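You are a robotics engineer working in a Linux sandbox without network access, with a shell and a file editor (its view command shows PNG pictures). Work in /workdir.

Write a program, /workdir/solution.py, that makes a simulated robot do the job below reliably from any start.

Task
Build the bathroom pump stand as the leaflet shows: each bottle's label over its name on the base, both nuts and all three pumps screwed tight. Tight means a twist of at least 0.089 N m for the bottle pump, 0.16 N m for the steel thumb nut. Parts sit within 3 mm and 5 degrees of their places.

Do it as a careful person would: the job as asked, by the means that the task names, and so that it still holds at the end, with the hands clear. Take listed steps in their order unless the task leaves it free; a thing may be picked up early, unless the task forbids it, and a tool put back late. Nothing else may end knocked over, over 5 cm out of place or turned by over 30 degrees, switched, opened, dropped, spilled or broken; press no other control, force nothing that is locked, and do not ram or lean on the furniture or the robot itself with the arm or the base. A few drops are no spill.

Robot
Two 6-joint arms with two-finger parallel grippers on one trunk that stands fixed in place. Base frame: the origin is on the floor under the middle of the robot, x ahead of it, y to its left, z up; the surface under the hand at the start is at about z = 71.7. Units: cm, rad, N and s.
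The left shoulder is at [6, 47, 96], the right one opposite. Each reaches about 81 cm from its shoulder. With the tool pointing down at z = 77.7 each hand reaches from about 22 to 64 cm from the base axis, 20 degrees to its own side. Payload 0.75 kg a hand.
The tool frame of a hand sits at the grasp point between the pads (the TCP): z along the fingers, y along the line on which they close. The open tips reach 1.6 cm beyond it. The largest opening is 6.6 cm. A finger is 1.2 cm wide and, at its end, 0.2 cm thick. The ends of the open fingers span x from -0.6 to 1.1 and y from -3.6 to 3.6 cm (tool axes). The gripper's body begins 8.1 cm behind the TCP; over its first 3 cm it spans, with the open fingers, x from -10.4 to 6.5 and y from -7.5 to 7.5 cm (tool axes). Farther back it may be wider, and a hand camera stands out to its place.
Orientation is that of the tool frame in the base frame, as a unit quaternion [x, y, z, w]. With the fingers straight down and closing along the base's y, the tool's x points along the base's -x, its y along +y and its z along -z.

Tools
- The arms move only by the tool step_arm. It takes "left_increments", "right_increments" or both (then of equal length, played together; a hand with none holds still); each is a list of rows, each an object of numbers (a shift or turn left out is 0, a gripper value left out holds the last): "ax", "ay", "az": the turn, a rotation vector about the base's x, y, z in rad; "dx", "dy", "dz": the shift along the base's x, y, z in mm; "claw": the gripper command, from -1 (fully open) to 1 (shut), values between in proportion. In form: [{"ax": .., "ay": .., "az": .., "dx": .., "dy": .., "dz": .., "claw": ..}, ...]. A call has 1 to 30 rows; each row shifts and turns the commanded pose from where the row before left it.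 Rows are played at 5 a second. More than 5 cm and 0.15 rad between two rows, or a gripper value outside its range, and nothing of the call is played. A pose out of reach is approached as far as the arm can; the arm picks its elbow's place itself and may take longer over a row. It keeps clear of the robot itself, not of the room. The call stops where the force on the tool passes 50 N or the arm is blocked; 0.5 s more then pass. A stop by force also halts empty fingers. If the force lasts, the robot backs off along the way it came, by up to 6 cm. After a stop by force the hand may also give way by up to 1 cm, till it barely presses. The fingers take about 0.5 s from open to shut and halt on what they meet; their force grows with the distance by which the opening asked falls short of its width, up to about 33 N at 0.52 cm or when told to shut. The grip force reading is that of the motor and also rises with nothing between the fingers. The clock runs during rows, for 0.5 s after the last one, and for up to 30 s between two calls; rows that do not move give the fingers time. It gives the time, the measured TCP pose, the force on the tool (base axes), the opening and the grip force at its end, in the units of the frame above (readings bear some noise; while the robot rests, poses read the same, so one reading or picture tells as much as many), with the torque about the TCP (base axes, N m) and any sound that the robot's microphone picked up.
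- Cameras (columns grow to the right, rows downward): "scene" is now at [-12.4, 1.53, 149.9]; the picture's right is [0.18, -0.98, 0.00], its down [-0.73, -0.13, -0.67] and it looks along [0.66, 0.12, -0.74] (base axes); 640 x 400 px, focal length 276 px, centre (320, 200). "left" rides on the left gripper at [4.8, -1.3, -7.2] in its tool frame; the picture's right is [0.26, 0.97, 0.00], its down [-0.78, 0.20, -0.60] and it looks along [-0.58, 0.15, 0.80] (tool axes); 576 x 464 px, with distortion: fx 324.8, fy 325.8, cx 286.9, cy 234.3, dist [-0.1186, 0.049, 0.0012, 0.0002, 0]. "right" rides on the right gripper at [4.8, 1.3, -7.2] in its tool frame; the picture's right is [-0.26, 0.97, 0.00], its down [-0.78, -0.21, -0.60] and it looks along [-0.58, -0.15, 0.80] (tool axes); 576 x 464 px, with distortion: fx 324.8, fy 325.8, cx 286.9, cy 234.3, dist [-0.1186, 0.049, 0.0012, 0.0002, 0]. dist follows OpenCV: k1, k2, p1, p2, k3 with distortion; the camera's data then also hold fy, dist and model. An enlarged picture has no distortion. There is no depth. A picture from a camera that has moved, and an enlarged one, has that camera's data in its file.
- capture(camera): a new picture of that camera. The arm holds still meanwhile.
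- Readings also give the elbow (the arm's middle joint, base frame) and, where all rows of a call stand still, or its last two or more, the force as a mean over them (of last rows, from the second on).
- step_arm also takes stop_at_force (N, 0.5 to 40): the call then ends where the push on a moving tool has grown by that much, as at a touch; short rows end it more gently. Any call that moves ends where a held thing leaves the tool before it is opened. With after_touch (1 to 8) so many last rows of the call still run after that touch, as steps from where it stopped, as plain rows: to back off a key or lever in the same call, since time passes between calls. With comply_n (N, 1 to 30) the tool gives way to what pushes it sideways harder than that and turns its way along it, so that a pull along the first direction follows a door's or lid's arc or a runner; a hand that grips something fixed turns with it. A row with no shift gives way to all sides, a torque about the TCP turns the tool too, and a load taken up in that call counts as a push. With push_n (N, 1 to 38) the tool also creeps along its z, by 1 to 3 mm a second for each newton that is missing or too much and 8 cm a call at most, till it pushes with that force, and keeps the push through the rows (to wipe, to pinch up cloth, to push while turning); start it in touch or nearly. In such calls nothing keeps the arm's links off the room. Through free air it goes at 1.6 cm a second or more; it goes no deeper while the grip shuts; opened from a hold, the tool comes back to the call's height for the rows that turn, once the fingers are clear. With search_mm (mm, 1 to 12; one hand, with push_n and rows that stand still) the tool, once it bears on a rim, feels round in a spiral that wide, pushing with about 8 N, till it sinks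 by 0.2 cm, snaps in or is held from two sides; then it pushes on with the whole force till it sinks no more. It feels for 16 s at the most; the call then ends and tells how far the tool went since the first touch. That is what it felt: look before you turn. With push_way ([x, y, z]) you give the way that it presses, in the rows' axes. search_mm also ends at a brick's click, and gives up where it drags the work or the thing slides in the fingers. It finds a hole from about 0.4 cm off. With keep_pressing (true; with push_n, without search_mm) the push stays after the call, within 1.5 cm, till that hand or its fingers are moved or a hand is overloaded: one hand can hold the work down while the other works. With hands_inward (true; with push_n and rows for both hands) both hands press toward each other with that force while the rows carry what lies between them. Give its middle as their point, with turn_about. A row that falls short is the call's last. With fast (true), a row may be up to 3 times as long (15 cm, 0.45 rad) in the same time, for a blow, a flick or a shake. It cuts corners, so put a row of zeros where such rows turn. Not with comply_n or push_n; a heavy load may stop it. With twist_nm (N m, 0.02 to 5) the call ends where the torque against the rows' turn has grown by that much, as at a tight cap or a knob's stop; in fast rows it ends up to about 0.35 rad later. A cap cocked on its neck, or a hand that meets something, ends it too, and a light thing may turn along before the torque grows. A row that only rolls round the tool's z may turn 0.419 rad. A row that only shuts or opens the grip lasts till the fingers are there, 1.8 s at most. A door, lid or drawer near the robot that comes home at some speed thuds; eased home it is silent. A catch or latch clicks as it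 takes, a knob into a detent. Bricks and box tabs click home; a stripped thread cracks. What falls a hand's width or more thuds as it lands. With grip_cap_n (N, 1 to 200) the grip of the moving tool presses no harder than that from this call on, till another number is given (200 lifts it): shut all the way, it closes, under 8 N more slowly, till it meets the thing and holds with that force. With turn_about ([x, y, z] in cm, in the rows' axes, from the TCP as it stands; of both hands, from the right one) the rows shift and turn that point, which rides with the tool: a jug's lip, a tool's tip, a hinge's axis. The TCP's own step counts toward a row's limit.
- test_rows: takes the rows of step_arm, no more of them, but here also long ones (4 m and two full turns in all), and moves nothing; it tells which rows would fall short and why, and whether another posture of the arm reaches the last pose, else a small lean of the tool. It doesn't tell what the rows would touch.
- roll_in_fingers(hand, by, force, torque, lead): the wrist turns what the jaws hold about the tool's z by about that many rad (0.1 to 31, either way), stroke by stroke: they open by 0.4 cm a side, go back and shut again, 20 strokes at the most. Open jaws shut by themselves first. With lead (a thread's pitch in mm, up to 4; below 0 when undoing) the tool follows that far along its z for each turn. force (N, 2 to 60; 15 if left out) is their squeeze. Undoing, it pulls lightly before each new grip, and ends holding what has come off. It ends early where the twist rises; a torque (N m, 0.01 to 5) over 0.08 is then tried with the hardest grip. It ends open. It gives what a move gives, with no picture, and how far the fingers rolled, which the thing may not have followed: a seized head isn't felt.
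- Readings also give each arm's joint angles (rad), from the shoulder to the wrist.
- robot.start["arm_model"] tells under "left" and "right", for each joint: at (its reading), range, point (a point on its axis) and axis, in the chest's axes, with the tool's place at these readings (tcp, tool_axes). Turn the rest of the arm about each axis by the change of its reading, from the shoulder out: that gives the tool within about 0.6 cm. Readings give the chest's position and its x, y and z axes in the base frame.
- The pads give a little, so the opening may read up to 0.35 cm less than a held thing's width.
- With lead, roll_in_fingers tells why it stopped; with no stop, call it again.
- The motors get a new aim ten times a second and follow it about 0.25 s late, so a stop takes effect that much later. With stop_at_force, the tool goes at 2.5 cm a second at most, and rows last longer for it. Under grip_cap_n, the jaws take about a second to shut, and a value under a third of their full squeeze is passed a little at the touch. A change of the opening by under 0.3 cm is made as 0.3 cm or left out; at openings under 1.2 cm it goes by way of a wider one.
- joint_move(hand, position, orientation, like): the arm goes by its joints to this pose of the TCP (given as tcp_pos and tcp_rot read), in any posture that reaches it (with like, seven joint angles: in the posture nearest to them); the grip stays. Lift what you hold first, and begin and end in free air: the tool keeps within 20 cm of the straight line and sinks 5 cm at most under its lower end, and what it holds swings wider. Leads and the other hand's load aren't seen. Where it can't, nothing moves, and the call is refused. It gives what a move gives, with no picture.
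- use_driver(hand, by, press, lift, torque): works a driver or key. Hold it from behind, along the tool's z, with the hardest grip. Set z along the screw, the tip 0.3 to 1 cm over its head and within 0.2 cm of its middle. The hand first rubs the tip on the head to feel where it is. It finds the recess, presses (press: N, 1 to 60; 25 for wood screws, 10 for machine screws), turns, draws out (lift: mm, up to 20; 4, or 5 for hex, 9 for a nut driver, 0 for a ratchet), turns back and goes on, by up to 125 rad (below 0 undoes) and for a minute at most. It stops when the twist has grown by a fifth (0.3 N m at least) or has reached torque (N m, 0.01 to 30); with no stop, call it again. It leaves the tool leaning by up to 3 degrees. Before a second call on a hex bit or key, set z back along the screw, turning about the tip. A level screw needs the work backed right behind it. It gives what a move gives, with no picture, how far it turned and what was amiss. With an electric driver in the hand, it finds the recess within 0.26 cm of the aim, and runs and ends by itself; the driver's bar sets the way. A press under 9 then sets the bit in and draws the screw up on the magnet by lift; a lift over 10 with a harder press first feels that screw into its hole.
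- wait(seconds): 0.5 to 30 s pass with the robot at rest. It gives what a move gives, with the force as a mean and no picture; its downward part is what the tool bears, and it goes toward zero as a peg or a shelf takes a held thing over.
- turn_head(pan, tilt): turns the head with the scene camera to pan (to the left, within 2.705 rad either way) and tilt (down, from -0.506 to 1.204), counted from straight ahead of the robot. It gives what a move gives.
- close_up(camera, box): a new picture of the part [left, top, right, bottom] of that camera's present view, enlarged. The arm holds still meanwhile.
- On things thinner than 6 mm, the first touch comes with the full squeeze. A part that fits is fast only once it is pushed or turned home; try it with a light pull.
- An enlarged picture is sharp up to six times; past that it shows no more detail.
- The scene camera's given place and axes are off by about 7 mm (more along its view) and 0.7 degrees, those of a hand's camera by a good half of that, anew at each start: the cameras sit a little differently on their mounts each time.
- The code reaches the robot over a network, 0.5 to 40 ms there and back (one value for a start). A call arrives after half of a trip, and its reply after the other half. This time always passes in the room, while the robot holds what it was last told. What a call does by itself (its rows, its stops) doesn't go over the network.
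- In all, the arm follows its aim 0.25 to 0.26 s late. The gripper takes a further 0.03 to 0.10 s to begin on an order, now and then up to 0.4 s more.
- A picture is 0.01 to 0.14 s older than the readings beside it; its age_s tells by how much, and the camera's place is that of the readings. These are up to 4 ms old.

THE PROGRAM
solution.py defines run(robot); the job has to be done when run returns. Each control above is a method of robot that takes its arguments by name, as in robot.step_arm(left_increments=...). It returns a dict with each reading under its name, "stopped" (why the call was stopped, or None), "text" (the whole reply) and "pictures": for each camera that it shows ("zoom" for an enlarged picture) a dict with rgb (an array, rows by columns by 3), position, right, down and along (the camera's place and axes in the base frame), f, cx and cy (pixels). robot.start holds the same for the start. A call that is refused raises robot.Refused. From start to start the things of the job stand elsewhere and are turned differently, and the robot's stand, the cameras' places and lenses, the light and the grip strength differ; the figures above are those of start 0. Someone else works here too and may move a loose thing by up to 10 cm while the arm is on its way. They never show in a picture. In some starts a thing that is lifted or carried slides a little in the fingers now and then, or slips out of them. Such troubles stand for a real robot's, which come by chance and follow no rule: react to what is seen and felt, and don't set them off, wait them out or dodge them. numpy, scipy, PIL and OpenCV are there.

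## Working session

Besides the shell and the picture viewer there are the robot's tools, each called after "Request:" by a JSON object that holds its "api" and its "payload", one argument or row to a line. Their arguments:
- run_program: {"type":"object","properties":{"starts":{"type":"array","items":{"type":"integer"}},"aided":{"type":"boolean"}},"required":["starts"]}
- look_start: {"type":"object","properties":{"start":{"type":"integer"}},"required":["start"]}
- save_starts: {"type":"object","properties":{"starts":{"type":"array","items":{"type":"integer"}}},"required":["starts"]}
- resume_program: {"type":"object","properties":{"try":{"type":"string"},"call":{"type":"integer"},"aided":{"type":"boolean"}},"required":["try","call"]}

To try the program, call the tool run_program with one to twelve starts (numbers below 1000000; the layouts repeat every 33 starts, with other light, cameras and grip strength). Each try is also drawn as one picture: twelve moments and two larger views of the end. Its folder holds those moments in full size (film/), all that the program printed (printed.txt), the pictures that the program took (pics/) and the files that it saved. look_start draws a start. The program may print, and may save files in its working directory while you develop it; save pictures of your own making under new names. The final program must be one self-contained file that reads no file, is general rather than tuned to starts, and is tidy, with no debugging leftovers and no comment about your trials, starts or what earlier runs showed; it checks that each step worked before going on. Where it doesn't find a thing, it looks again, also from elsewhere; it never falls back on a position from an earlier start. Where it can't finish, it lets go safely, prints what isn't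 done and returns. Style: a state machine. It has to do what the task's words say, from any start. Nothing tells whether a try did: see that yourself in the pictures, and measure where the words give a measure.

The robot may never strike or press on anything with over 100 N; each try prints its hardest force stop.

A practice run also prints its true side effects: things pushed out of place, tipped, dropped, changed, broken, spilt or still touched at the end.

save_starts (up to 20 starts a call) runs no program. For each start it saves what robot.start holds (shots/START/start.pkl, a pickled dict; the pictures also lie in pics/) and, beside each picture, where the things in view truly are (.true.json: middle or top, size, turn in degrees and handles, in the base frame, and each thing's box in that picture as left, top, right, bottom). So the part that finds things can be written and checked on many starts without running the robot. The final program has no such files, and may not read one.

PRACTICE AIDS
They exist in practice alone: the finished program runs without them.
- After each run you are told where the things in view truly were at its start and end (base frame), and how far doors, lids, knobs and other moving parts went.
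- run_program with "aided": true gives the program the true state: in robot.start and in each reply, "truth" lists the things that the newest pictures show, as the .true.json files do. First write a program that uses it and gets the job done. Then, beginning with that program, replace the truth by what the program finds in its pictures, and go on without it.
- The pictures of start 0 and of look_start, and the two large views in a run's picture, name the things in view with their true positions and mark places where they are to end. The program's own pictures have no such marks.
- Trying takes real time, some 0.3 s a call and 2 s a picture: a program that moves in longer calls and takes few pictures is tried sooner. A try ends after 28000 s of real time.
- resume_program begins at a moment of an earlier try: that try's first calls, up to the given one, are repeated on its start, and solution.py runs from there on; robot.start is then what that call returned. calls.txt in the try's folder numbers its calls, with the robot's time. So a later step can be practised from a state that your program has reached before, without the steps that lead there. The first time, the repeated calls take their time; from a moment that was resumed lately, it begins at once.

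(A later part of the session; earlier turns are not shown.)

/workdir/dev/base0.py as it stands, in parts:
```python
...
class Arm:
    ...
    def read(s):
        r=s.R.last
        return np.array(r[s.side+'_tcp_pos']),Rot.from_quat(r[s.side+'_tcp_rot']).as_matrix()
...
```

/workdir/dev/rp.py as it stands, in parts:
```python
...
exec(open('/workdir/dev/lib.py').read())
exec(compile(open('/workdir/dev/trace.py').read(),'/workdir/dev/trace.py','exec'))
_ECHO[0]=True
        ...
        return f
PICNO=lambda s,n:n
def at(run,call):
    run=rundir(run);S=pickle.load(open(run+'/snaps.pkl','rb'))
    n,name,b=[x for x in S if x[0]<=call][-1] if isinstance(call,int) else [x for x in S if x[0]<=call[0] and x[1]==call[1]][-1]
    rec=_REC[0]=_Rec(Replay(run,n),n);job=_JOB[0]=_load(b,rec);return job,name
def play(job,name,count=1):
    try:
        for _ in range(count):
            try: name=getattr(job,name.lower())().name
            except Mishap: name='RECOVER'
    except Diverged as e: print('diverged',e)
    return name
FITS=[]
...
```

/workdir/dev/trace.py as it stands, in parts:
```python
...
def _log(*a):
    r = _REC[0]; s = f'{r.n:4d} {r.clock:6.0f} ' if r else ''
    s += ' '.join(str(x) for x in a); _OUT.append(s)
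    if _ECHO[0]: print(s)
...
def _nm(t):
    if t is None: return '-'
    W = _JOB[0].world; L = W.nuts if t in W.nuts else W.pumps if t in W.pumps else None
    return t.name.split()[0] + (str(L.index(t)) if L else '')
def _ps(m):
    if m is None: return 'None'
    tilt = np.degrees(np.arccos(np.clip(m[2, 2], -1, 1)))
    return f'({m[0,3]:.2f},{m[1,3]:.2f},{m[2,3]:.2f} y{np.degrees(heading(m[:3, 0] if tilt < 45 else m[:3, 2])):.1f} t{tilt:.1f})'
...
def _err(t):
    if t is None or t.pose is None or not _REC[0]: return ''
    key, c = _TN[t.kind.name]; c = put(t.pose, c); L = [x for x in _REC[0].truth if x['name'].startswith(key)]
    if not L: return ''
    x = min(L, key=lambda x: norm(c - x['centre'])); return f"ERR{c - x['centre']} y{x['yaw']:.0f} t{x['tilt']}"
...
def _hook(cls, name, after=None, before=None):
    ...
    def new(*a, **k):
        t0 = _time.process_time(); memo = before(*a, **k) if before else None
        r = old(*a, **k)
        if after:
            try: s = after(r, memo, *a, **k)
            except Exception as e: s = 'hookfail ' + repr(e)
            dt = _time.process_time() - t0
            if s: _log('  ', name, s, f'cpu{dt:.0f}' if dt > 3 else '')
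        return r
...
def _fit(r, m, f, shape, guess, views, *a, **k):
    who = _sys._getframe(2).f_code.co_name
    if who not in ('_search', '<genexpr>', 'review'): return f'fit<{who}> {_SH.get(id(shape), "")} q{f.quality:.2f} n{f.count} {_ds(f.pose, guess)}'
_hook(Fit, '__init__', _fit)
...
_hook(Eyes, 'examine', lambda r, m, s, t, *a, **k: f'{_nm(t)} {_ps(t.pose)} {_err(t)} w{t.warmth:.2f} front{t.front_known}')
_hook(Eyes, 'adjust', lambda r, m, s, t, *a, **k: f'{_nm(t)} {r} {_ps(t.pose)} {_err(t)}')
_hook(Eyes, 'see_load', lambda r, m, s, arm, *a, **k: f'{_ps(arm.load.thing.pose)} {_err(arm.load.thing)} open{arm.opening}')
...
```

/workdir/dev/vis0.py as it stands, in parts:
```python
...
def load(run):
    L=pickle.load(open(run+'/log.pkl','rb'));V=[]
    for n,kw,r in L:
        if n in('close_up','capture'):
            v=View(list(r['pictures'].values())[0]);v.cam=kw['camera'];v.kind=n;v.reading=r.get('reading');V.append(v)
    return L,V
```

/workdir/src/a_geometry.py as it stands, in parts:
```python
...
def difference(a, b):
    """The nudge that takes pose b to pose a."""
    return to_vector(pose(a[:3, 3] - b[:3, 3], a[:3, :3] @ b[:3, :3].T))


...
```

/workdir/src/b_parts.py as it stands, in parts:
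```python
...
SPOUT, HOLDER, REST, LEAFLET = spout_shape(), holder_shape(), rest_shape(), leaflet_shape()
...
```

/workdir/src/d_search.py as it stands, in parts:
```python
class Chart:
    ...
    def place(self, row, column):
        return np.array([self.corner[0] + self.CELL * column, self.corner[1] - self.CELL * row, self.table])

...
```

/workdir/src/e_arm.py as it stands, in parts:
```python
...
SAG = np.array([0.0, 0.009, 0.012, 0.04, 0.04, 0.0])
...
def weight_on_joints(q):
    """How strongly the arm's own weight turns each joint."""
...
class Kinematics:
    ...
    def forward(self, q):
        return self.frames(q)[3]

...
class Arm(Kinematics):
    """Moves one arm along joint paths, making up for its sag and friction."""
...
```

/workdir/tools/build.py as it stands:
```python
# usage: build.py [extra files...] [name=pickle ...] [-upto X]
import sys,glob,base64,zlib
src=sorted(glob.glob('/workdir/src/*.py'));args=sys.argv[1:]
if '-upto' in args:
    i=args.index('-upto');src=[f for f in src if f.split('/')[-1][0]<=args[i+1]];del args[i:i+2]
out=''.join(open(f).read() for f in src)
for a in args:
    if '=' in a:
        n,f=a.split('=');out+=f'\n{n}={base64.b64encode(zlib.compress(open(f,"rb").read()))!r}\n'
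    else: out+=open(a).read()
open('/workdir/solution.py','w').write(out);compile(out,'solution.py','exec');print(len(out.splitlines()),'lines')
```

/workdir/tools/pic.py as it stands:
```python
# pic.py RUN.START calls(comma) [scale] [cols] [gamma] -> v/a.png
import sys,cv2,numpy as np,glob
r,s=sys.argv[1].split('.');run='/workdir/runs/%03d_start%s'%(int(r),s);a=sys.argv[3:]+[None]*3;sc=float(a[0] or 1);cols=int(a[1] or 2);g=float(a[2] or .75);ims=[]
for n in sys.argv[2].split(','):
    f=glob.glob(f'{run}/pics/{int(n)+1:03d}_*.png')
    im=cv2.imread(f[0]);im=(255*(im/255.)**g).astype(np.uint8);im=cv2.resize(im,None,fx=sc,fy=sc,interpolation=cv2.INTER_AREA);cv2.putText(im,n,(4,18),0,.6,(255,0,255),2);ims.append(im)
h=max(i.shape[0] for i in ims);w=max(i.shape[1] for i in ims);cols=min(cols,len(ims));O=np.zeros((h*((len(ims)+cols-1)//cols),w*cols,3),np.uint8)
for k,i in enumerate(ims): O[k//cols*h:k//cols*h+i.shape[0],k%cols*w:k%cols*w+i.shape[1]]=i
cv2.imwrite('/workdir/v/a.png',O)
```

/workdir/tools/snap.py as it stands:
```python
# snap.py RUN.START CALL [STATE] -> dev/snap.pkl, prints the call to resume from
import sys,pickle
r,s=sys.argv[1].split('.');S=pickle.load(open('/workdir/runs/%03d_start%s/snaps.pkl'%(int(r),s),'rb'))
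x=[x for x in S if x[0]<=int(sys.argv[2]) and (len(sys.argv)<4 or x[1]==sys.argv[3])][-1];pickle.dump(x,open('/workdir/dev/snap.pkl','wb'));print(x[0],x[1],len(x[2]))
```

```bash
cd /workdir && python3 - <<'EOF'
p='/workdir/dev/rp.py';s=open(p).read()
s=s.replace("PICNO=lambda s,n:n","def PICNO(s,n): return sorted({int(os.path.basename(f).split('_')[0]) for f in glob.glob(s.run+'/pics/*.png')})[s.picno[n]]")
open(p,'w').write(s)
p='/workdir/tools/pic.py';s=open(p).read()
s=s.replace("for n in sys.argv[2].split(','):\n    f=glob.glob(f'{run}/pics/{int(n)+1:03d}_*.png')","import pickle,os\nN=sorted({int(os.path.basename(f).split('_')[0]) for f in glob.glob(run+'/pics/*.png')})[1:];C=[x[0] for x in pickle.load(open(run+'/log.pkl','rb'))[1] if not isinstance(x[3],str) and x[3]['pictures']];M=dict(zip(C,N))\nif len(C)!=len(N): print('counts differ',len(C),len(N))\nfor n in sys.argv[2].split(','):\n    f=glob.glob(f'{run}/pics/{M[int(n)]:03d}_*.png')")
open(p,'w').write(s)
p='/workdir/dev/trace.py';s=open(p).read()
s=s.replace("""if s: _log('  ', name, s,""","""if s: _log(' ' + name.strip('_').replace('init', ''), s,""")
s=s.replace("if who not in ('_search', '<genexpr>', 'review'):","if who not in ('_search', '<genexpr>', 'review') and shape is not HOLDER:")
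s=s.replace("""_hook(Eyes, 'adjust', lambda r, m, s, t, *a, **k: f'{_nm(t)} {r} {_ps(t.pose)} {_err(t)}')""","""_hook(Eyes, 'adjust', lambda r, m, s, t, *a, **k: f'{_nm(t)} {r} {_ps(t.pose)} {_err(t)}' if t.pose is not m else '', lambda s, t, *a, **k: t.pose)""")
open(p,'w').write(s)
EOF
cat > tools/t.sh <<'EOF'
# t.sh RUN.START FROM TO [exclude regex] [width]
r=$(printf "%03d" ${1%.*}); awk -v a=$2 -v b=$3 '$1>=a && $1<=b' /workdir/runs/${r}_start${1#*.}/trace.txt | sed 's/__init__ //; s/  */ /g' | grep -Ev "HOLDER|adjust holder|CHOOSE|PRINT [a-z]|${4:-zzzz}" | cut -c1-${5:-150}
EOF
sh tools/t.sh 28.10 347 620 "twist 1.20|find|steer"; python3 tools/pic.py 28.3 228,231,154,157 .8 2
```

```text
 347 366 twist -5.70 torque -0.11 z83.96 
 347 366 TURN nut0
 348 368 set_opening right 0.0 -> 2.42 grip19.8 
 349 369 press miss d[-0.00 -0.01 0.06|0.1 -0.0 0.1] F[1.4, 2.6, 0.2] 
 350 370 twist 0.25 torque 0.15 z83.92 
 351 370 twist 0.25 torque 0.12 z83.91 
 352 371 twist 0.25 torque 0.09 z83.91 
 353 372 twist 0.25 torque 0.12 z83.90 
 354 372 twist 0.25 torque 0.15 z83.90 
 355 373 twist 0.25 torque 0.13 z83.90 
 356 374 twist 0.25 torque 0.17 z83.90 
 357 374 twist 0.25 torque 0.17 z83.89 
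 358 375 twist 0.25 torque 0.16 z83.90 
 359 376 twist 0.25 torque 0.13 z83.91 
 360 377 twist 0.25 torque 0.10 z83.88 
 361 377 twist 0.25 torque 0.14 z83.89 
 362 378 twist 0.25 torque 0.17 z83.88 
 363 379 twist 0.25 torque 0.14 z83.89 
 364 380 twist 0.25 torque 0.16 z83.91 
 365 380 twist 0.25 torque 0.12 z83.89 
 366 381 twist 0.25 torque 0.16 z83.89 
 367 382 twist 0.25 torque 0.16 z83.90 
 368 382 twist 0.25 torque 0.15 z83.90 
 369 383 twist 0.25 torque 0.17 z83.87 
 370 384 twist 0.25 torque 0.11 z83.87 
 371 384 twist 0.25 torque 0.10 z83.87 
 372 385 twist 0.20 torque 0.16 z83.86 
 374 390 twist -5.70 torque -0.13 z83.81 
 375 391 TURN nut0
 376 393 set_opening right 0.0 -> 2.34 grip19.3 
 377 394 press miss d[0.01 0.01 0.04|0.2 -0.1 -0.0] F[8.6, 17.4, -0.2] 
 378 394 twist 0.25 torque 0.13 z83.79 
 379 395 twist 0.25 torque 0.14 z83.79 
 380 396 twist 0.25 torque 0.16 z83.77 
 381 397 twist 0.25 torque 0.12 z83.79 
 382 397 twist 0.25 torque 0.09 z83.77 
 383 398 twist 0.25 torque 0.12 z83.78 
 384 399 twist 0.25 torque 0.18 z83.77 
 385 400 twist 0.25 torque 0.14 z83.77 
 386 400 twist 0.25 torque 0.18 z83.78 
 387 401 twist 0.25 torque 0.20 z83.77 
 388 402 twist 0.25 torque 0.16 z83.77 
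 389 402 twist 0.25 torque 0.12 z83.90 
 390 403 twist 0.25 torque 0.18 z83.89 
 391 404 twist 0.25 torque 0.30 z83.89 
 392 405 twist 0.25 torque 0.37 z83.88 
 393 405 twist 0.25 torque 0.29 z83.87 
 394 406 twist 0.25 torque 0.12 z83.87 
 395 407 twist 0.25 torque 0.09 z83.89 
 396 409 twist 0.25 torque 0.24 z83.92 
 397 410 !! TURN nut0 Mishap('stopped in row 1 (right hand): the held thing left the tool; the commanded pose is now the measured one') @ play<follow<
 397 410 RECOVER nut0
 400 418 REVIEW nut0
 406 418 GRIP nut0
 406 418 stroke nut0 r w2.4 t0 o1.4 c0.0 slot-12 0.0 5.8 
 409 424 fit<adjust> q0.57 n99 d[0.10 -0.23 -0.00|0.0 -0.0 0.2] 
 409 424 adjust base True (32.24,14.86,71.29 y77.1 t0.1) ERR[0.44 0.55 0.09] y78 t0 
 410 424 fit<grip> NUT q0.87 n60 d[0.02 -0.23 0.02|0.1 0.0 0.0] 
 416 430 TURN nut0
 417 432 set_opening right 0.0 -> 2.42 grip19.8 
 418 432 press miss d[-0.01 -0.00 0.05|-0.0 0.0 0.0] F[-2.5, -7.6, -0.5] 
 419 433 twist 0.25 torque 0.40 z83.78 
 421 436 REVIEW nut0
 427 436 EXAMINE nut1
 431 441 fit<_locate> NUT q0.98 n122 d[0.49 0.23 -0.74|-0.1 0.0 -0.0] 
 431 441 examine nut1 (37.15,-23.62,71.06 y-0.0 t0.1) ERR[ 0.25 0.18 -0.04] y34 t0 w0.00 frontTrue 
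 431 441 route nut1 r w2.4 t0 o2.2 c0.1 @37,-24 -> r w2.4 t0 o2.2 c0.1 @41,-4 
 431 441 GRASP nut1
 434 445 fit<adjust> NUT q0.98 n60 d[0.02 0.03 0.03|0.1 -0.1 0.0] 
 434 445 adjust nut1 True (37.17,-23.59,71.09 y-0.0 t0.2) ERR[ 0.27 0.21 -0.01] y34 t0 
 439 450 set_opening right 0.0 -> 2.38 grip33.3 
 440 452 CARRY nut1
 441 452 fit<see_load> q1.00 n60 d[-0.05 -0.03 0.23|0.1 -0.6 0.0] 
 441 452 see_load (36.95,-23.89,74.17 y0.2 t0.6) ERR[0.24 0.22 0.17] y34 t0 open2.38 
 443 455 fit<see_load> q0.95 n60 d[-0.01 -0.00 0.01|-0.3 0.1 0.0] 
 443 455 see_load (41.02,-4.29,74.39 y0.3 t0.5) ERR[0.12 0.12 0.19] y34 t1 open2.38 
 443 455 SET_DOWN nut1
 446 458 press miss d[-0.08 -0.06 0.24|-0.6 0.3 0.3] F[-3.6, -4.5, 6.3] 
 446 458 RELEASE nut1
 448 462 EXAMINE nut1
 452 466 fit<_locate> NUT q0.91 n121 d[-0.03 -0.02 -0.20|0.1 -0.0 0.0] 
 452 466 examine nut1 (40.97,-4.02,71.00 y0.0 t0.1) ERR[ 0.17 0.18 -0.1 ] y34 t0 w0.00 frontTrue 
 452 466 route nut1 l w2.4 t20 o2.2 c0.1 @41,-4 -> l w2.4 t20 o2.2 c0.5 slot12 
 452 466 GRASP nut1
 456 475 fit<adjust> NUT q0.98 n57 d[-0.01 -0.08 0.04|0.0 -0.1 -0.0] 
 456 475 adjust nut1 True (40.97,-4.10,71.04 y0.0 t0.1) ERR[ 0.16 0.1 -0.06] y34 t0 
 463 482 set_opening left 0.0 -> 2.38 grip33.0 
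 464 484 CARRY nut1
 465 484 fit<see_load> q0.91 n57 d[-0.01 0.06 0.21|1.4 0.3 -0.0] 
 465 484 see_load (40.94,-3.85,73.47 y0.3 t1.7) ERR[0.24 0.23 0.07] y35 t0 open2.38 
 467 488 fit<see_load> q0.61 n57 d[-0.00 -0.00 0.01|0.5 0.1 -0.0] 
 467 488 fit<see_load> q0.39 n57 d[0.05 -0.02 0.07|-0.8 -1.3 0.0] 
 467 488 fit<see_load> q0.54 n59 d[-0.06 0.05 0.02|-0.5 -1.1 -0.0] 
 467 488 fit<see_load> q0.59 n56 d[0.05 -0.07 0.07|-0.4 0.3 -0.1] 
 467 488 fit<see_load> q0.41 n59 d[-0.13 0.13 0.19|-0.5 -1.1 -0.1] 
 467 488 fit<see_load> q0.41 n58 d[0.12 -0.11 0.22|-0.7 -0.6 -0.0] 
 467 488 fit<see_load> q0.33 n61 d[0.07 -0.00 0.10|0.0 -0.1 -0.1] 
 467 488 fit<see_load> q0.48 n60 d[0.12 -0.06 -0.07|0.8 0.8 0.0] 
 467 488 see_load (34.51,26.06,88.05 y-117.9 t0.3) ERR[0.21 0.06 0.15] y-84 t1 open2.38 
 467 488 SEAT nut1
 468 488 fit<adjust> q0.82 n50 d[-0.18 0.02 0.00|0.0 -0.0 0.2] 
 468 488 adjust base True (32.06,14.89,71.30 y77.3 t0.1) ERR[0.26 0.58 0.1 ] y78 t0 
 470 490 fit<see_load> q0.72 n58 d[-0.01 0.01 0.00|1.3 1.1 -0.0] 
 470 490 see_load (34.66,26.26,85.92 y-118.0 t1.8) ERR[0.17 0.05 0.22] y-84 t1 open2.38 
 471 490 fit<adjust> q0.81 n47 d[-0.09 0.03 0.00|0.0 0.0 0.0] 
 471 490 adjust base True (31.97,14.92,71.30 y77.3 t0.1) ERR[0.17 0.61 0.1 ] y78 t0 
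 478 497 press miss d[0.12 -0.05 1.03|0.3 0.3 0.0] F[-5.5, 5.1, 14.9] 
 479 498 press miss d[0.10 -0.04 0.11|0.1 -0.0 0.0] F[7.6, -6.2, -3.8] 
 480 498 fit<see_load> q0.67 n58 d[-0.01 0.01 -0.00|0.6 0.5 -0.0] 
 480 498 fit<see_load> q0.55 n58 d[0.03 0.01 0.25|0.8 0.9 -0.0] 
 480 498 fit<see_load> q0.62 n58 d[-0.05 0.05 -0.02|-1.0 -1.6 -0.0] 
 480 498 fit<see_load> q0.62 n55 d[0.05 -0.05 0.01|0.6 1.1 -0.0] 
 480 498 fit<see_load> q0.46 n59 d[-0.06 0.12 0.17|-1.1 -1.6 -0.1] 
 480 498 fit<see_load> q0.63 n57 d[0.14 -0.11 0.35|0.3 0.5 -0.1] 
 480 498 fit<see_load> q0.34 n61 d[0.02 0.01 0.08|-0.3 -0.4 -0.0] 
 480 498 fit<see_load> q0.53 n59 d[0.15 -0.12 0.01|0.8 0.7 0.0] 
 480 498 see_load (34.61,26.20,85.94 y-117.7 t1.0) ERR[0.11 0.09 0.14] y-83 t1 open2.38 
 481 498 fit<adjust> q0.82 n49 d[0.03 -0.01 0.00|0.0 0.0 -0.1] 
 481 498 adjust base True (32.00,14.91,71.31 y77.2 t0.1) ERR[0.2 0.6 0.11] y78 t0 
 485 503 press miss d[-0.04 0.03 1.02|1.3 1.4 0.2] F[-6.7, 5.5, 18.5] 
 486 505 press miss d[-0.04 -0.04 0.03|0.8 0.8 0.2] F[9.4, -6.1, -1.9] 
 487 505 fit<see_load> q0.69 n58 d[-0.01 0.00 0.02|0.4 0.3 -0.0] 
 487 505 fit<see_load> q0.52 n58 d[0.02 0.01 0.32|0.6 0.6 -0.0] 
 487 505 fit<see_load> q0.62 n58 d[-0.06 0.05 0.00|-0.8 -1.3 -0.0] 
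 487 505 fit<see_load> q0.71 n56 d[0.05 -0.05 0.03|0.8 1.2 -0.0] 
 487 505 fit<see_load> q0.36 n59 d[-0.08 0.11 0.18|-1.0 -1.2 -0.0] 
 487 505 fit<see_load> q0.70 n56 d[0.15 -0.11 0.36|0.6 0.8 -0.0] 
 487 505 fit<see_load> q0.36 n61 d[-0.16 0.15 -0.00|-1.3 -1.3 0.1] 
 487 505 fit<see_load> q0.61 n59 d[0.17 -0.15 0.08|2.0 2.3 -0.1] 
 487 505 see_load (34.52,26.17,85.88 y-117.7 t1.7) ERR[0.13 0.15 0.18] y-83 t1 open2.38 
 488 505 fit<adjust> q0.82 n49 d[0.03 -0.01 0.01|0.0 0.0 0.1] 
 488 505 adjust base True (32.04,14.90,71.31 y77.2 t0.1) ERR[0.23 0.59 0.11] y78 t0 
 491 508 press miss d[-0.13 0.08 1.00|0.0 0.2 -0.1] F[1.1, -1.6, 21.3] 
 492 525 _feel_in 0.71 clock: 524.8 left_tcp_pos: [34.71, 25.77, 86.96] left_tcp_rot: [0.34, 0.926, 0.041, -0.162] left_wrist_force: [3.4, -0.7, 9.6] 
 493 526 press miss d[-0.15 -0.04 -0.66|0.1 0.4 0.5] F[6.8, -2.9, -3.4] 
 494 526 fit<see_load> q0.67 n58 d[0.00 -0.00 0.00|-0.1 -0.4 0.0] 
 494 526 fit<see_load> q0.52 n58 d[0.04 -0.01 0.28|0.9 0.9 -0.0] 
 494 526 fit<see_load> q0.53 n58 d[-0.06 0.05 0.01|-0.8 -1.2 -0.0] 
 494 526 fit<see_load> q0.70 n56 d[0.05 -0.05 0.02|0.8 1.2 -0.0] 
 494 526 fit<see_load> q0.35 n60 d[-0.00 0.08 0.13|-0.5 -0.2 0.0] 
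 494 526 fit<see_load> q0.62 n56 d[0.16 -0.12 0.34|0.5 0.7 -0.0] 
 494 526 fit<see_load> q0.33 n60 d[0.02 0.01 0.08|-0.2 -0.3 -0.1] 
 494 526 fit<see_load> q0.61 n59 d[0.18 -0.15 0.08|1.9 2.1 -0.0] 
 494 526 see_load (34.45,26.15,85.18 y-117.3 t0.1) ERR[0.15 0.15 0.18] y-83 t2 open2.38 
 495 526 fit<adjust> q0.52 n65 d[0.01 0.00 0.01|0.0 -0.0 0.1] 
 495 526 adjust base True (32.04,14.90,71.32 y77.3 t0.1) ERR[0.24 0.59 0.12] y78 t0 
 497 528 press miss d[0.05 -0.07 1.04|-0.1 -0.7 0.1] F[-5.6, 4.3, 16.7] 
 498 530 press miss d[0.05 -0.10 0.11|-0.3 -1.0 0.1] F[7.7, -5.0, -3.7] 
 499 530 fit<see_load> q0.55 n58 d[0.00 -0.00 -0.00|0.1 0.0 0.0] 
 499 530 fit<see_load> q0.40 n58 d[0.06 -0.00 0.28|0.9 0.9 -0.1] 
 499 530 fit<see_load> q0.45 n58 d[-0.06 0.06 -0.02|-0.4 -0.9 -0.0] 
 499 530 fit<see_load> q0.54 n56 d[0.05 -0.06 0.02|0.6 0.9 -0.0] 
 499 530 fit<see_load> q0.34 n59 d[-0.05 0.11 0.12|-1.0 -1.0 -0.0] 
 499 530 fit<see_load> q0.51 n57 d[0.17 -0.13 0.33|-0.3 -0.0 -0.1] 
 499 530 fit<see_load> q0.35 n60 d[0.01 0.00 0.09|0.5 0.3 -0.1] 
 499 530 fit<see_load> q0.47 n58 d[0.13 -0.10 0.01|0.9 0.8 0.0] 
 499 530 see_load (34.64,26.10,85.95 y-117.6 t1.1) ERR[0.13 0.1 0.15] y-83 t3 open2.38 
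 500 530 fit<adjust> q0.56 n72 d[0.03 0.07 0.01|-0.0 -0.0 0.0] 
 500 530 adjust base True (32.07,14.97,71.32 y77.3 t0.1) ERR[0.27 0.66 0.12] y78 t0 
 504 534 press miss d[0.10 -0.04 1.01|0.6 -0.7 -0.3] F[-8.2, 6.8, 20.9] 
 505 536 press miss d[0.04 0.05 -0.35|0.6 -0.6 -0.2] F[4.1, -3.2, -4.2] 
 506 536 fit<see_load> q0.67 n58 d[0.00 0.01 0.00|0.1 0.3 -0.0] 
 506 536 fit<see_load> q0.50 n58 d[0.04 0.00 0.22|0.5 0.7 -0.0] 
 506 536 fit<see_load> q0.57 n58 d[-0.06 0.06 -0.01|-0.7 -1.1 -0.0] 
 506 536 fit<see_load> q0.61 n56 d[0.06 -0.05 0.02|0.4 1.0 -0.0] 
 506 536 fit<see_load> q0.39 n59 d[-0.07 0.13 0.10|-0.6 -0.5 -0.0] 
 506 536 fit<see_load> q0.62 n56 d[0.16 -0.12 0.37|0.0 0.4 -0.1] 
 506 536 fit<see_load> q0.40 n60 d[0.02 -0.00 0.14|-0.3 -0.4 -0.0] 
 506 536 fit<see_load> q0.61 n59 d[0.17 -0.15 0.05|1.8 2.2 -0.1] 
 506 536 see_load (34.64,26.33,85.52 y-117.9 t0.9) ERR[0.14 0.12 0.22] y-83 t2 open2.38 
 507 536 fit<adjust> q0.59 n64 d[0.04 -0.01 0.01|0.0 -0.0 0.3] 
 507 536 adjust base True (32.11,14.96,71.33 y77.6 t0.1) ERR[0.31 0.65 0.13] y78 t0 
 509 539 press miss d[0.12 -0.10 1.00|0.4 -0.4 -0.5] F[-2.1, 1.1, 16.5] 
 510 556 _feel_in 0.71 clock: 555.5 left_tcp_pos: [34.92, 25.68, 86.97] left_tcp_rot: [0.346, 0.923, 0.048, -0.161] left_wrist_force: [3.0, 0.5, 7.4] 
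 511 557 press miss d[-0.42 -0.35 -0.68|1.0 0.5 -0.5] F[8.4, -5.0, -4.5] 
 511 557 !! SEAT nut1 Mishap("the nut doesn't go in") @ seat
 511 557 RECOVER nut1
 519 562 CARRY nut1
 520 562 fit<see_load> q0.48 n58 d[-0.00 -0.00 -0.00|-0.5 0.2 -0.1] 
 520 562 fit<see_load> q0.33 n58 d[0.11 0.18 0.18|-1.0 0.7 -0.0] 
 520 562 fit<see_load> q0.41 n58 d[-0.04 -0.03 -0.05|1.7 -0.9 0.1] 
 520 562 fit<see_load> q0.32 n56 d[-0.00 -0.02 0.04|-0.8 0.2 -0.1] 
 520 562 fit<see_load> q0.25 n60 d[-0.02 0.11 0.17|0.6 -0.9 -0.1] 
 520 562 fit<see_load> q0.44 n57 d[0.12 0.18 0.44|0.3 -0.5 -0.2] 
 520 562 fit<see_load> q0.37 n60 d[-0.01 -0.01 0.01|-0.2 0.0 0.0] 
 520 562 fit<see_load> q0.41 n58 d[0.06 0.11 0.06|-0.8 0.6 -0.1] 
 520 562 see_load (15.45,60.16,106.05 y-23.5 t18.2) ERR[ 0.03 -0.02 0.12] y10 t21 open2.38 
 520 562 route nut1 held bold - -> l w2.4 t18 o2.2 c0.6 slot12 
 522 565 fit<see_load> q0.62 n58 d[-0.02 0.01 0.04|-0.7 -1.2 0.0] 
 522 565 fit<see_load> q0.36 n58 d[0.01 0.02 0.12|-0.7 -1.2 -0.0] 
 522 565 fit<see_load> q0.52 n58 d[-0.08 0.04 0.00|-0.2 -1.0 -0.0] 
 522 565 fit<see_load> q0.62 n56 d[0.03 -0.02 0.05|-0.1 -0.0 -0.0] 
 522 565 fit<see_load> q0.34 n59 d[-0.07 0.07 0.24|-0.2 -0.1 0.0] 
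 522 565 fit<see_load> q0.51 n57 d[0.12 -0.05 0.41|-0.6 -0.3 -0.1] 
 522 565 fit<see_load> q0.33 n60 d[0.01 -0.00 0.14|0.2 0.0 -0.1] 
 522 565 fit<see_load> q0.55 n58 d[0.10 -0.04 0.06|0.2 0.4 -0.0] 
 522 565 see_load (33.92,24.37,86.72 y-102.9 t1.1) ERR[0.11 0.07 0.22] y-68 t2 open2.38 
 522 565 SEAT nut1
 523 565 fit<adjust> q0.47 n110 d[0.04 0.11 0.01|-0.0 -0.0 -0.0] 
 523 565 adjust base True (32.15,15.06,71.34 y77.6 t0.1) ERR[0.35 0.76 0.14] y78 t0 
 525 567 fit<see_load> q0.47 n57 d[0.02 -0.01 -0.03|-0.2 -0.1 -0.0] 
 525 567 fit<see_load> q0.36 n58 d[0.05 0.00 0.03|-0.2 0.1 -0.0] 
 525 567 fit<see_load> q0.41 n58 d[-0.04 0.03 -0.06|-0.4 -1.3 -0.0] 
 525 567 fit<see_load> q0.49 n55 d[0.10 -0.07 0.05|0.3 0.9 -0.0] 
 525 567 fit<see_load> q0.31 n59 d[-0.07 0.08 0.11|-0.2 -0.6 -0.1] 
 525 567 fit<see_load> q0.44 n57 d[0.20 -0.09 0.27|-0.7 -0.6 -0.1] 
 525 567 fit<see_load> q0.33 n60 d[0.02 0.00 0.06|-0.2 -0.6 -0.1] 
 525 567 fit<see_load> q0.50 n58 d[0.13 -0.07 0.08|0.6 0.9 0.0] 
 525 567 see_load (34.65,26.58,85.75 y-102.7 t0.2) ERR[0.15 0.18 0.15] y-68 t1 open2.38 
 526 567 fit<adjust> q0.52 n90 d[-0.05 -0.10 0.01|0.0 0.0 -0.1] 
 526 567 adjust base True (32.11,14.97,71.34 y77.5 t0.1) ERR[0.3 0.66 0.14] y78 t0 
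 531 572 press miss d[0.14 -0.09 0.99|-0.6 0.5 0.2] F[-3.4, 3.3, 18.4] 
 532 574 press miss d[-0.03 0.09 -0.22|-0.3 0.8 0.2] F[1.8, -1.7, -5.7] 
 533 574 fit<see_load> q0.55 n58 d[-0.01 0.01 0.01|-0.2 -0.2 0.0] 
 533 574 fit<see_load> q0.34 n58 d[0.01 0.01 0.10|-0.3 -0.4 -0.0] 
 533 574 fit<see_load> q0.47 n58 d[0.02 -0.02 0.05|0.0 -0.5 -0.0] 
 533 574 fit<see_load> q0.49 n55 d[0.09 -0.05 0.07|-0.1 0.3 -0.0] 
 533 574 fit<see_load> q0.32 n59 d[0.04 -0.02 0.00|0.2 -0.6 -0.1] 
 533 574 fit<see_load> q0.33 n57 d[0.22 -0.11 0.16|0.2 0.8 -0.1] 
 533 574 fit<see_load> q0.35 n60 d[0.01 0.00 0.05|-0.0 -0.5 -0.1] 
 533 574 fit<see_load> q0.45 n58 d[0.10 -0.04 0.03|0.4 0.6 -0.0] 
 533 574 see_load (34.57,26.36,85.66 y-102.3 t0.7) ERR[0.18 0.17 0.16] y-67 t2 open2.38 
 534 574 fit<adjust> q0.55 n89 d[-0.01 -0.03 0.00|0.0 0.0 -0.1] 
 534 574 adjust base True (32.10,14.93,71.35 y77.4 t0.1) ERR[0.29 0.62 0.15] y78 t0 
 537 577 press miss d[0.23 -0.08 0.99|-0.7 0.2 0.3] F[-6.8, 3.9, 15.1] 
 538 579 press miss d[0.32 -0.01 0.18|-1.1 -0.6 0.3] F[9.6, -6.4, -2.9] 
 539 579 fit<see_load> q0.43 n58 d[0.00 -0.01 0.00|0.1 0.5 -0.0] 
 539 579 fit<see_load> q0.36 n58 d[0.03 0.00 0.05|-0.4 -0.5 -0.0] 
 539 579 fit<see_load> q0.41 n59 d[-0.03 0.02 -0.06|-0.7 -2.1 0.0] 
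 539 579 fit<see_load> q0.39 n56 d[0.08 -0.05 0.02|-0.0 0.6 -0.0] 
 539 579 fit<see_load> q0.32 n60 d[0.00 0.05 0.08|-0.3 -0.2 0.0] 
 539 579 fit<see_load> q0.37 n57 d[0.22 -0.11 0.24|-0.1 0.2 -0.0] 
 539 579 fit<see_load> q0.33 n60 d[0.01 -0.00 0.07|0.2 -0.0 -0.1] 
 539 579 fit<see_load> q0.39 n59 d[0.10 -0.04 0.05|0.1 0.1 0.0] 
 539 579 !! SEAT nut1 Mishap('the nut sits oddly in the fingers') @ see_load<_enter<<genexpr><seat
 539 579 RECOVER nut1
 547 584 CARRY nut1
 548 584 fit<see_load> q0.50 n58 d[0.01 0.01 -0.00|-1.1 0.8 -0.0] 
 548 584 fit<see_load> q0.21 n57 d[-0.06 -0.10 0.07|0.0 -0.1 0.0] 
 548 584 fit<see_load> q0.47 n59 d[-0.01 -0.00 -0.05|2.2 -1.4 0.1] 
 548 584 fit<see_load> q0.32 n56 d[0.00 -0.03 0.04|-1.2 0.6 -0.1] 
 548 584 fit<see_load> q0.28 n60 d[-0.01 0.12 0.18|0.4 -0.5 -0.1] 
 548 584 fit<see_load> q0.24 n58 d[-0.01 -0.04 0.01|0.1 -0.1 0.0] 
 548 584 fit<see_load> q0.33 n60 d[-0.01 -0.03 0.13|-0.4 0.3 0.0] 
 548 584 fit<see_load> q0.38 n60 d[0.07 0.12 0.05|-0.5 0.3 -0.1] 
 548 584 see_load (15.70,60.46,106.12 y-23.9 t18.7) ERR[ 0.07 -0.02 0.09] y10 t21 open2.38 
 548 584 route nut1 held aside bold - -> l w2.4 t18 o0.8 c5.0 @49,28 
 550 589 fit<see_load> q0.88 n57 d[0.01 0.03 0.01|1.8 -0.2 0.0] 
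 550 589 see_load (48.29,26.63,73.52 y-0.4 t1.4) ERR[0.09 0.11 0.22] y34 t2 open2.38 
 550 589 SET_DOWN nut1
 552 592 press miss d[0.11 -0.14 0.23|-0.1 -0.0 0.6] F[-0.5, -0.6, 4.4] 
 552 592 RELEASE nut1
 554 595 EXAMINE nut1
 558 599 fit<_locate> NUT q0.98 n122 d[0.22 -0.08 0.03|0.1 0.0 -0.0] 
 558 599 examine nut1 (49.22,27.92,71.23 y-0.0 t0.1) ERR[0.22 0.22 0.13] y36 t0 w0.00 frontTrue 
 558 599 route nut1 l w2.4 t0 o2.2 c0.1 @49,28 -> l w2.4 t0 o2.2 c0.2 slot12 
 558 599 GRASP nut1
 561 602 fit<adjust> NUT q0.98 n60 d[-0.10 -0.09 0.02|0.0 -0.2 -0.0] 
 561 602 adjust nut1 True (49.13,27.83,71.25 y-0.0 t0.2) ERR[0.13 0.13 0.15] y36 t0 
 566 608 set_opening left 0.0 -> 2.34 grip33.0 
 567 610 CARRY nut1
 568 610 fit<see_load> q1.00 n61 d[0.03 0.03 0.08|-0.2 -0.2 0.1] 
 568 610 see_load (48.64,27.97,74.12 y0.2 t0.5) ERR[0.04 0.17 0.12] y36 t1 open2.34 
 570 612 fit<see_load> q1.00 n61 d[0.00 0.00 0.00|-0.1 -0.4 0.0] 
 570 612 see_load (34.90,26.02,88.34 y-12.6 t1.0) ERR[0.08 0.12 0.14] y23 t0 open2.34 
 570 612 SEAT nut1
 571 612 fit<adjust> q0.30 n257 d[-0.12 -0.05 0.00|0.0 0.0 0.1] 
 571 612 adjust base False (32.10,14.93,71.35 y77.4 t0.1) ERR[0.29 0.62 0.15] y78 t0 
 571 612 !! SEAT nut1 Mishap("the stand isn't where it was") @ see_stand<seat
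 571 612 RECOVER nut1
 578 616 CARRY nut1
 579 616 fit<see_load> q0.72 n60 d[0.01 0.00 0.01|0.4 -0.6 -0.0] 
 579 616 fit<see_load> q0.68 n60 d[0.03 0.07 0.58|0.4 -0.3 0.0] 
 579 616 fit<see_load> q0.62 n61 d[-0.03 -0.04 0.01|2.7 -2.0 0.0] 
 579 616 fit<see_load> q0.78 n59 d[0.04 0.02 0.02|-1.7 0.7 -0.1] 
 579 616 fit<see_load> q0.50 n60 d[0.00 0.07 0.30|0.9 -0.8 0.1] 
 579 616 fit<see_load> q0.61 n59 d[0.14 0.24 0.29|-1.9 1.5 0.1] 
 579 616 fit<see_load> q0.49 n61 d[-0.07 -0.06 0.03|1.0 -1.0 0.1] 
 579 616 fit<see_load> q0.68 n56 d[0.19 0.26 0.11|0.0 0.2 0.1] 
 579 616 see_load (16.02,60.89,106.28 y82.0 t2.0) ERR[0.1 0.07 0.17] y117 t1 open2.34 
 579 616 route nut1 held bold - -> l w2.4 t2 o2.2 c0.6 slot12 
 581 619 fit<see_load> q1.00 n61 d[0.01 0.00 -0.02|0.5 0.1 0.0] 
 581 619 see_load (33.77,24.48,87.09 y-13.3 t1.1) ERR[0.08 0.17 0.19] y22 t2 open2.34 
 581 619 SEAT nut1
 582 619 fit<adjust> q0.35 n164 d[-0.06 -0.02 0.00|0.0 0.0 0.0] 
 582 619 adjust base False (32.10,14.93,71.35 y77.4 t0.1) ERR[0.29 0.62 0.15] y78 t0 
 582 619 !! SEAT nut1 Mishap("the stand isn't where it was") @ see_stand<seat
 582 619 RECOVER nut1
 589 622 CARRY nut1
 590 622 fit<see_load> q0.68 n60 d[0.01 -0.00 0.01|0.2 -0.3 -0.0] 
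 590 622 fit<see_load> q0.70 n60 d[0.03 0.06 0.58|0.2 -0.2 0.0] 
 590 622 fit<see_load> q0.67 n61 d[-0.03 -0.04 0.02|3.1 -2.3 -0.0] 
 590 622 fit<see_load> q0.75 n59 d[0.03 0.01 0.03|-1.9 0.8 -0.1] 
 590 622 fit<see_load> q0.52 n60 d[0.01 0.07 0.31|1.1 -0.9 0.1] 
 590 622 fit<see_load> q0.64 n59 d[0.14 0.23 0.29|-1.4 1.2 0.1] 
 590 622 fit<see_load> q0.49 n61 d[-0.07 -0.06 0.04|1.1 -1.0 0.1] 
 590 622 fit<see_load> q0.77 n56 d[0.20 0.26 0.10|-0.1 0.2 0.1] 
 590 622 see_load (16.17,60.91,106.31 y85.7 t29.7) ERR[0.26 0.24 0.32] y117 t0 open2.34 
 590 622 route nut1 held aside bold - -> l w2.4 t30 o0.8 c4.9 @45,36 
 592 627 fit<see_load> q0.55 n56 d[-0.07 0.04 -0.10|-0.2 -0.2 -0.0] 
 592 627 fit<see_load> q0.61 n56 d[-0.01 0.05 0.09|-1.2 -0.9 0.2] 
 592 627 fit<see_load> q0.56 n59 d[-0.14 0.08 -0.07|-0.3 0.1 0.1] 
 592 627 fit<see_load> q0.52 n56 d[-0.01 0.00 -0.11|0.4 0.3 0.0] 
 592 627 fit<see_load> q0.67 n60 d[-0.15 0.14 0.21|0.6 1.2 0.3] 
 592 627 fit<see_load> q0.49 n59 d[-0.06 0.04 0.08|0.4 0.5 0.0] 
 592 627 fit<see_load> q0.92 n61 d[-0.22 0.13 0.20|-0.0 0.1 0.0] 
 592 627 see_load (44.08,35.28,73.35 y2.5 t29.2) ERR[0.17 0.01 0.16] y37 t30 open2.34 
 592 627 route nut1 held aside bold - -> l w2.4 t1 o0.8 c4.6 @49,28 
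 592 627 CARRY nut1
 593 627 fit<see_load> q0.92 n61 d[-0.00 -0.00 0.03|0.0 0.4 0.1] 
 593 627 see_load (44.07,35.28,73.38 y2.6 t29.5) ERR[0.17 0. 0.19] y37 t30 open2.34 
 596 632 fit<see_load> q1.00 n61 d[-0.01 0.01 0.01|0.0 0.1 0.0] 
 596 632 see_load (49.05,27.92,74.68 y-0.2 t0.3) ERR[0.05 0.12 0.18] y35 t1 open2.31 
 596 632 SET_DOWN nut1
 599 635 press miss d[0.12 -0.07 0.22|-0.2 -0.5 -0.1] F[-4.5, 3.2, 7.1] 
 599 635 RELEASE nut1
 601 638 EXAMINE nut1
 605 643 fit<_locate> NUT q0.96 n121 d[0.19 -0.09 -0.12|-0.0 0.0 0.0] 
 605 643 examine nut1 (49.19,27.91,71.08 y0.0 t0.0) ERR[ 0.09 0.11 -0.02] y34 t0 w0.00 frontTrue 
 605 643 route nut1 l w2.4 t0 o2.2 c0.1 @49,28 -> l w2.4 t0 o2.2 c0.2 slot12 
 605 643 GRASP nut1
 608 646 fit<adjust> NUT q0.98 n60 d[0.03 0.01 0.03|-0.1 -0.2 0.0] 
 608 646 adjust nut1 True (49.21,27.92,71.11 y0.0 t0.2) ERR[0.11 0.12 0.01] y34 t0 
 613 652 set_opening left 0.0 -> 2.34 grip33.1 
 614 654 CARRY nut1
 615 654 fit<see_load> q1.00 n61 d[-0.10 0.07 0.19|-0.1 -0.3 0.0] 
 615 654 see_load (48.69,27.99,73.83 y0.4 t0.5) ERR[0.09 0.1 0.13] y34 t1 open2.34 
 617 657 fit<see_load> q0.98 n61 d[-0.00 0.01 0.00|0.3 -0.0 0.0] 
 617 657 see_load (34.85,26.02,88.17 y-12.9 t0.9) ERR[0.14 0.11 0.17] y21 t1 open2.34 
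 617 657 SEAT nut1
 618 657 fit<adjust> q0.41 n253 d[-0.06 -0.09 0.01|0.0 0.0 0.1] 
 618 657 adjust base False (32.10,14.93,71.35 y77.4 t0.1) ERR[0.29 0.62 0.15] y78 t0 
 618 657 !! SEAT nut1 Mishap("the stand isn't where it was") @ see_stand<seat
 618 657 RECOVER nut1
```

View /workdir/v/a.png

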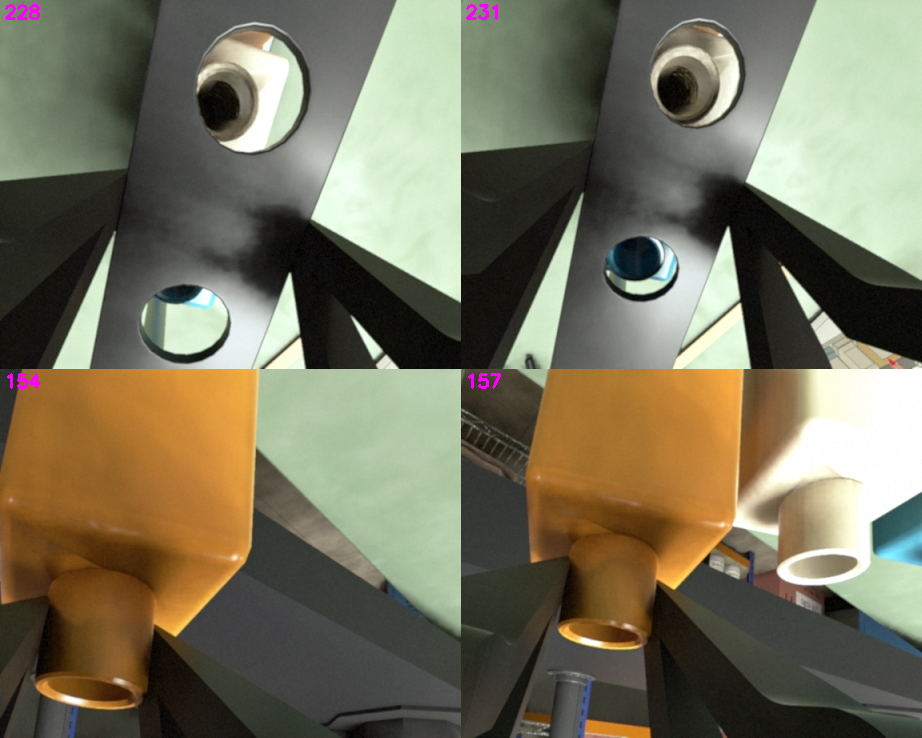

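```bash
cd /workdir
cat > dev/r_1.py <<'EOF'
exec(open('/workdir/dev/rp.py').read())
_ECHO[0]=False
old=Arm.follow
def follow(s,path,*a,**k):
    q0=s.q;aim0=s.aim.copy();who=sys._getframe(1).f_code.co_name
    try: old(s,path,*a,**k)
    finally:
        if who in('steer','reach','press'): print(_REC[0].n,who,'want',(1000*(path[-1]-q0)).round().astype(int),'err',(1000*(s.q-path[-1])).round().astype(int),'lag',(1000*(s.aim+SAG*weight_on_joints(s.reading)-s.reading)).round().astype(int),difference(s.tool,s.forward(path[-1]))[:3])
Arm.follow=follow
for run,c in(('28.3',113),('28.3',153),('28.3',190),('28.10',163)):
    job,name=at(run,c);print(name,job.place.arm.q);play(job,name)
EOF
OMP_NUM_THREADS=1 python3 dev/r_1.py; python3 tools/pic.py 28.10 245,467,520,539,571,468 .6 3
```

```text
SEAT [0.88 0.36 1.34 0.   1.43 2.81]
118 steer want [ 0 10  0 -3 -1  0] err [ 0  0  0  1  2 -4] lag [ 3 11 -9 -8  7  4] [-0.03  0.03  0.01]
119 steer want [ 0  0  0  0 -2 15] err [ 0  1  0 -3  1 -3] lag [ 3  1 -9 -5  6 13] [ 0.01  0.06 -0.05]
120 steer want [ 0  0  0  3 -2  0] err [ 0  0  0 -2  2  2] lag [ 3  1 -9  0  4  5] [0.01 0.06 0.  ]
121 steer want [ 0  0  0  3 -2  0] err [ 0  0 -2 -3  3  2] lag [ 3  0 -7  3  1  4] [0.03 0.04 0.03]
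122 steer want [ 0  0  0  3 -1  0] err [ 0  0  0  4 -7  0] lag [ 2  1 -7 -2  8  4] [ 0.01 -0.16 -0.  ]
123 steer want [ 0  0  0 -5  3  0] err [ 0  0  0  4 -1  0] lag [ 3  1 -8 -9 10  4] [-0.04 -0.06 -0.  ]
124 steer want [ 0  0  0 -4  2  0] err [ 0  0  0  4 -2  0] lag [  3   1  -8 -13  12   4] [-0.03 -0.07 -0.  ]
125 steer want [ 0  0  0 -4  2  0] err [ 0  0  0 -9  7  2] lag [ 3  0 -8 -3  5  2] [ 0.05  0.21 -0.01]
126 press want [  0  38   0   9 -31   0] err [ 0 -1 -1 -1 -2  0] lag [ 2 11 -7  0  7  2] [ 0.04 -0.06  0.07]
127 press want [  0  18   1   0 -11   0] err [ 0 -6 -1 -1  2  0] lag [ 2 16 -7 -1  3  2] [ 0.03 -0.06  0.32]
SEAT [ 0.47  0.24  1.59  0.52  1.78 -2.36]
158 steer want [ 0 16  0 -6 -8  0] err [ 0  2  0  2  6 -3] lag [ 2  7 -3 -1  2 -3] [-0.12  0.01 -0.  ]
159 steer want [ 0  0  0 -2 -7  0] err [ 0  0  0 -2 -1  0] lag [ 2 -1 -4  2  3 -3] [ 0.01  0.04 -0.02]
160 steer want [0 0 0 2 0 0] err [ 0  0  0 -1 -2  0] lag [ 2 -1 -4  5  5 -3] [ 0.04  0.01 -0.03]
161 steer want [0 0 0 1 1 0] err [ 0  0  0 -1 -1  0] lag [ 2 -1 -4  6  7 -3] [ 0.02  0.01 -0.02]
162 steer want [0 0 0 1 1 0] err [ 0  0  0 -1 -1  0] lag [ 2 -2 -4  7  7 -3] [ 0.02  0.   -0.02]
163 steer want [0 0 0 1 1 0] err [ 0  0  0 -1 -1  0] lag [ 2 -2 -4  8  8 -3] [ 0.02  0.   -0.02]
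164 steer want [0 0 0 1 1 0] err [ 0  0  0 -1 -1  0] lag [ 2 -2 -4  8 10 -3] [ 0.02  0.   -0.02]
165 steer want [0 0 0 1 1 0] err [ 0  0 -1  2  4  0] lag [ 2 -1 -3  6  5 -3] [-0.06 -0.03  0.08]
166 press want [  0  42   0  -2 -30 -19] err [-3 -9  4  0 -2 -2] lag [ 5 16 -7  3  7 -6] [0.07 0.1  0.22]
167 press want [  3  27  -4   2 -13   2] err [-3 -8  3 -1  4 -2] lag [ 5 15 -7  7  1 -2] [-0.02  0.16  0.24]
GRASP [-0.91 -0.6   2.04  0.    1.71 -0.01]
191 steer want [-12  16   0  -3 -16  -1] err [-8 -1  0  3 -1 -2] lag [ 0  7 10 -8 -5  0] [0.29 0.31 0.04]
192 steer want [ 0  0  0 22  2  0] err [  1   1  20  -1 -21   0] lag [  5  -3 -10  -3  16   5] [-0.12  0.12 -0.63]
193 steer want [ 0 -8  0  2  1  0] err [0 4 0 2 4 0] lag [  5 -15  -9  -5  12   5] [-0.12  0.05 -0.2 ]
194 reach want [ 16  58 -47 -25 -15   4] err [  3 -10  -7  -1  10   3] lag [  7  12 -11  -7   2   7] [ 0.05 -0.24  0.78]
SEAT [ 0.89  0.19  1.64 -0.    1.3   2.24]
166 steer want [  0  19   0   3 -10   0] err [ 0 -2  2 -2  0  0] lag [ 1  8 -1  1 -3  4] [-0.    0.05  0.03]
167 steer want [ 0  0  0  2 -1  0] err [ 0 -1  1 -1 -8  0] lag [ 1 -1 -2  1  5  4] [ 0.11 -0.09  0.01]
168 steer want [0 0 0 1 7 0] err [0 0 0 2 2 0] lag [ 1 -1 -1 -1  3  4] [-0.06 -0.    0.01]
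169 steer want [ 0  0  0 -3 -1  0] err [0 0 0 1 1 0] lag [ 1 -1 -1 -5  2  4] [-0.03  0.01 -0.  ]
170 steer want [ 0  0  0 -1 -1  0] err [0 0 0 1 1 0] lag [ 1 -1 -1 -6  0  4] [-0.03  0.01  0.  ]
171 steer want [ 0  0  0 -1 -1  0] err [0 0 0 1 1 0] lag [ 1 -1 -1 -7 -1  4] [-0.03  0.01  0.  ]
172 steer want [ 0  0  0 -1 -1  0] err [0 0 0 1 1 0] lag [ 1 -1 -1 -8 -2  4] [-0.03  0.01  0.  ]
173 steer want [ 0  0  0 -1 -1  0] err [ 0  0  0 -7 -8  1] lag [ 1 -1 -1 -1  7  3] [ 0.2  -0.06  0.01]
174 press want [  0  45   0   8 -25 -13] err [ 1  0  1  2 -2  1] lag [ 0  8 -2  0  9 -3] [-0.05 -0.04 -0.03]
175 press want [ -1  19  -1  -2 -13  -1] err [-1 -8  1  5  7 -1] lag [ 2 17 -2 -4 -1  4] [-0.09  0.03  0.32]
```

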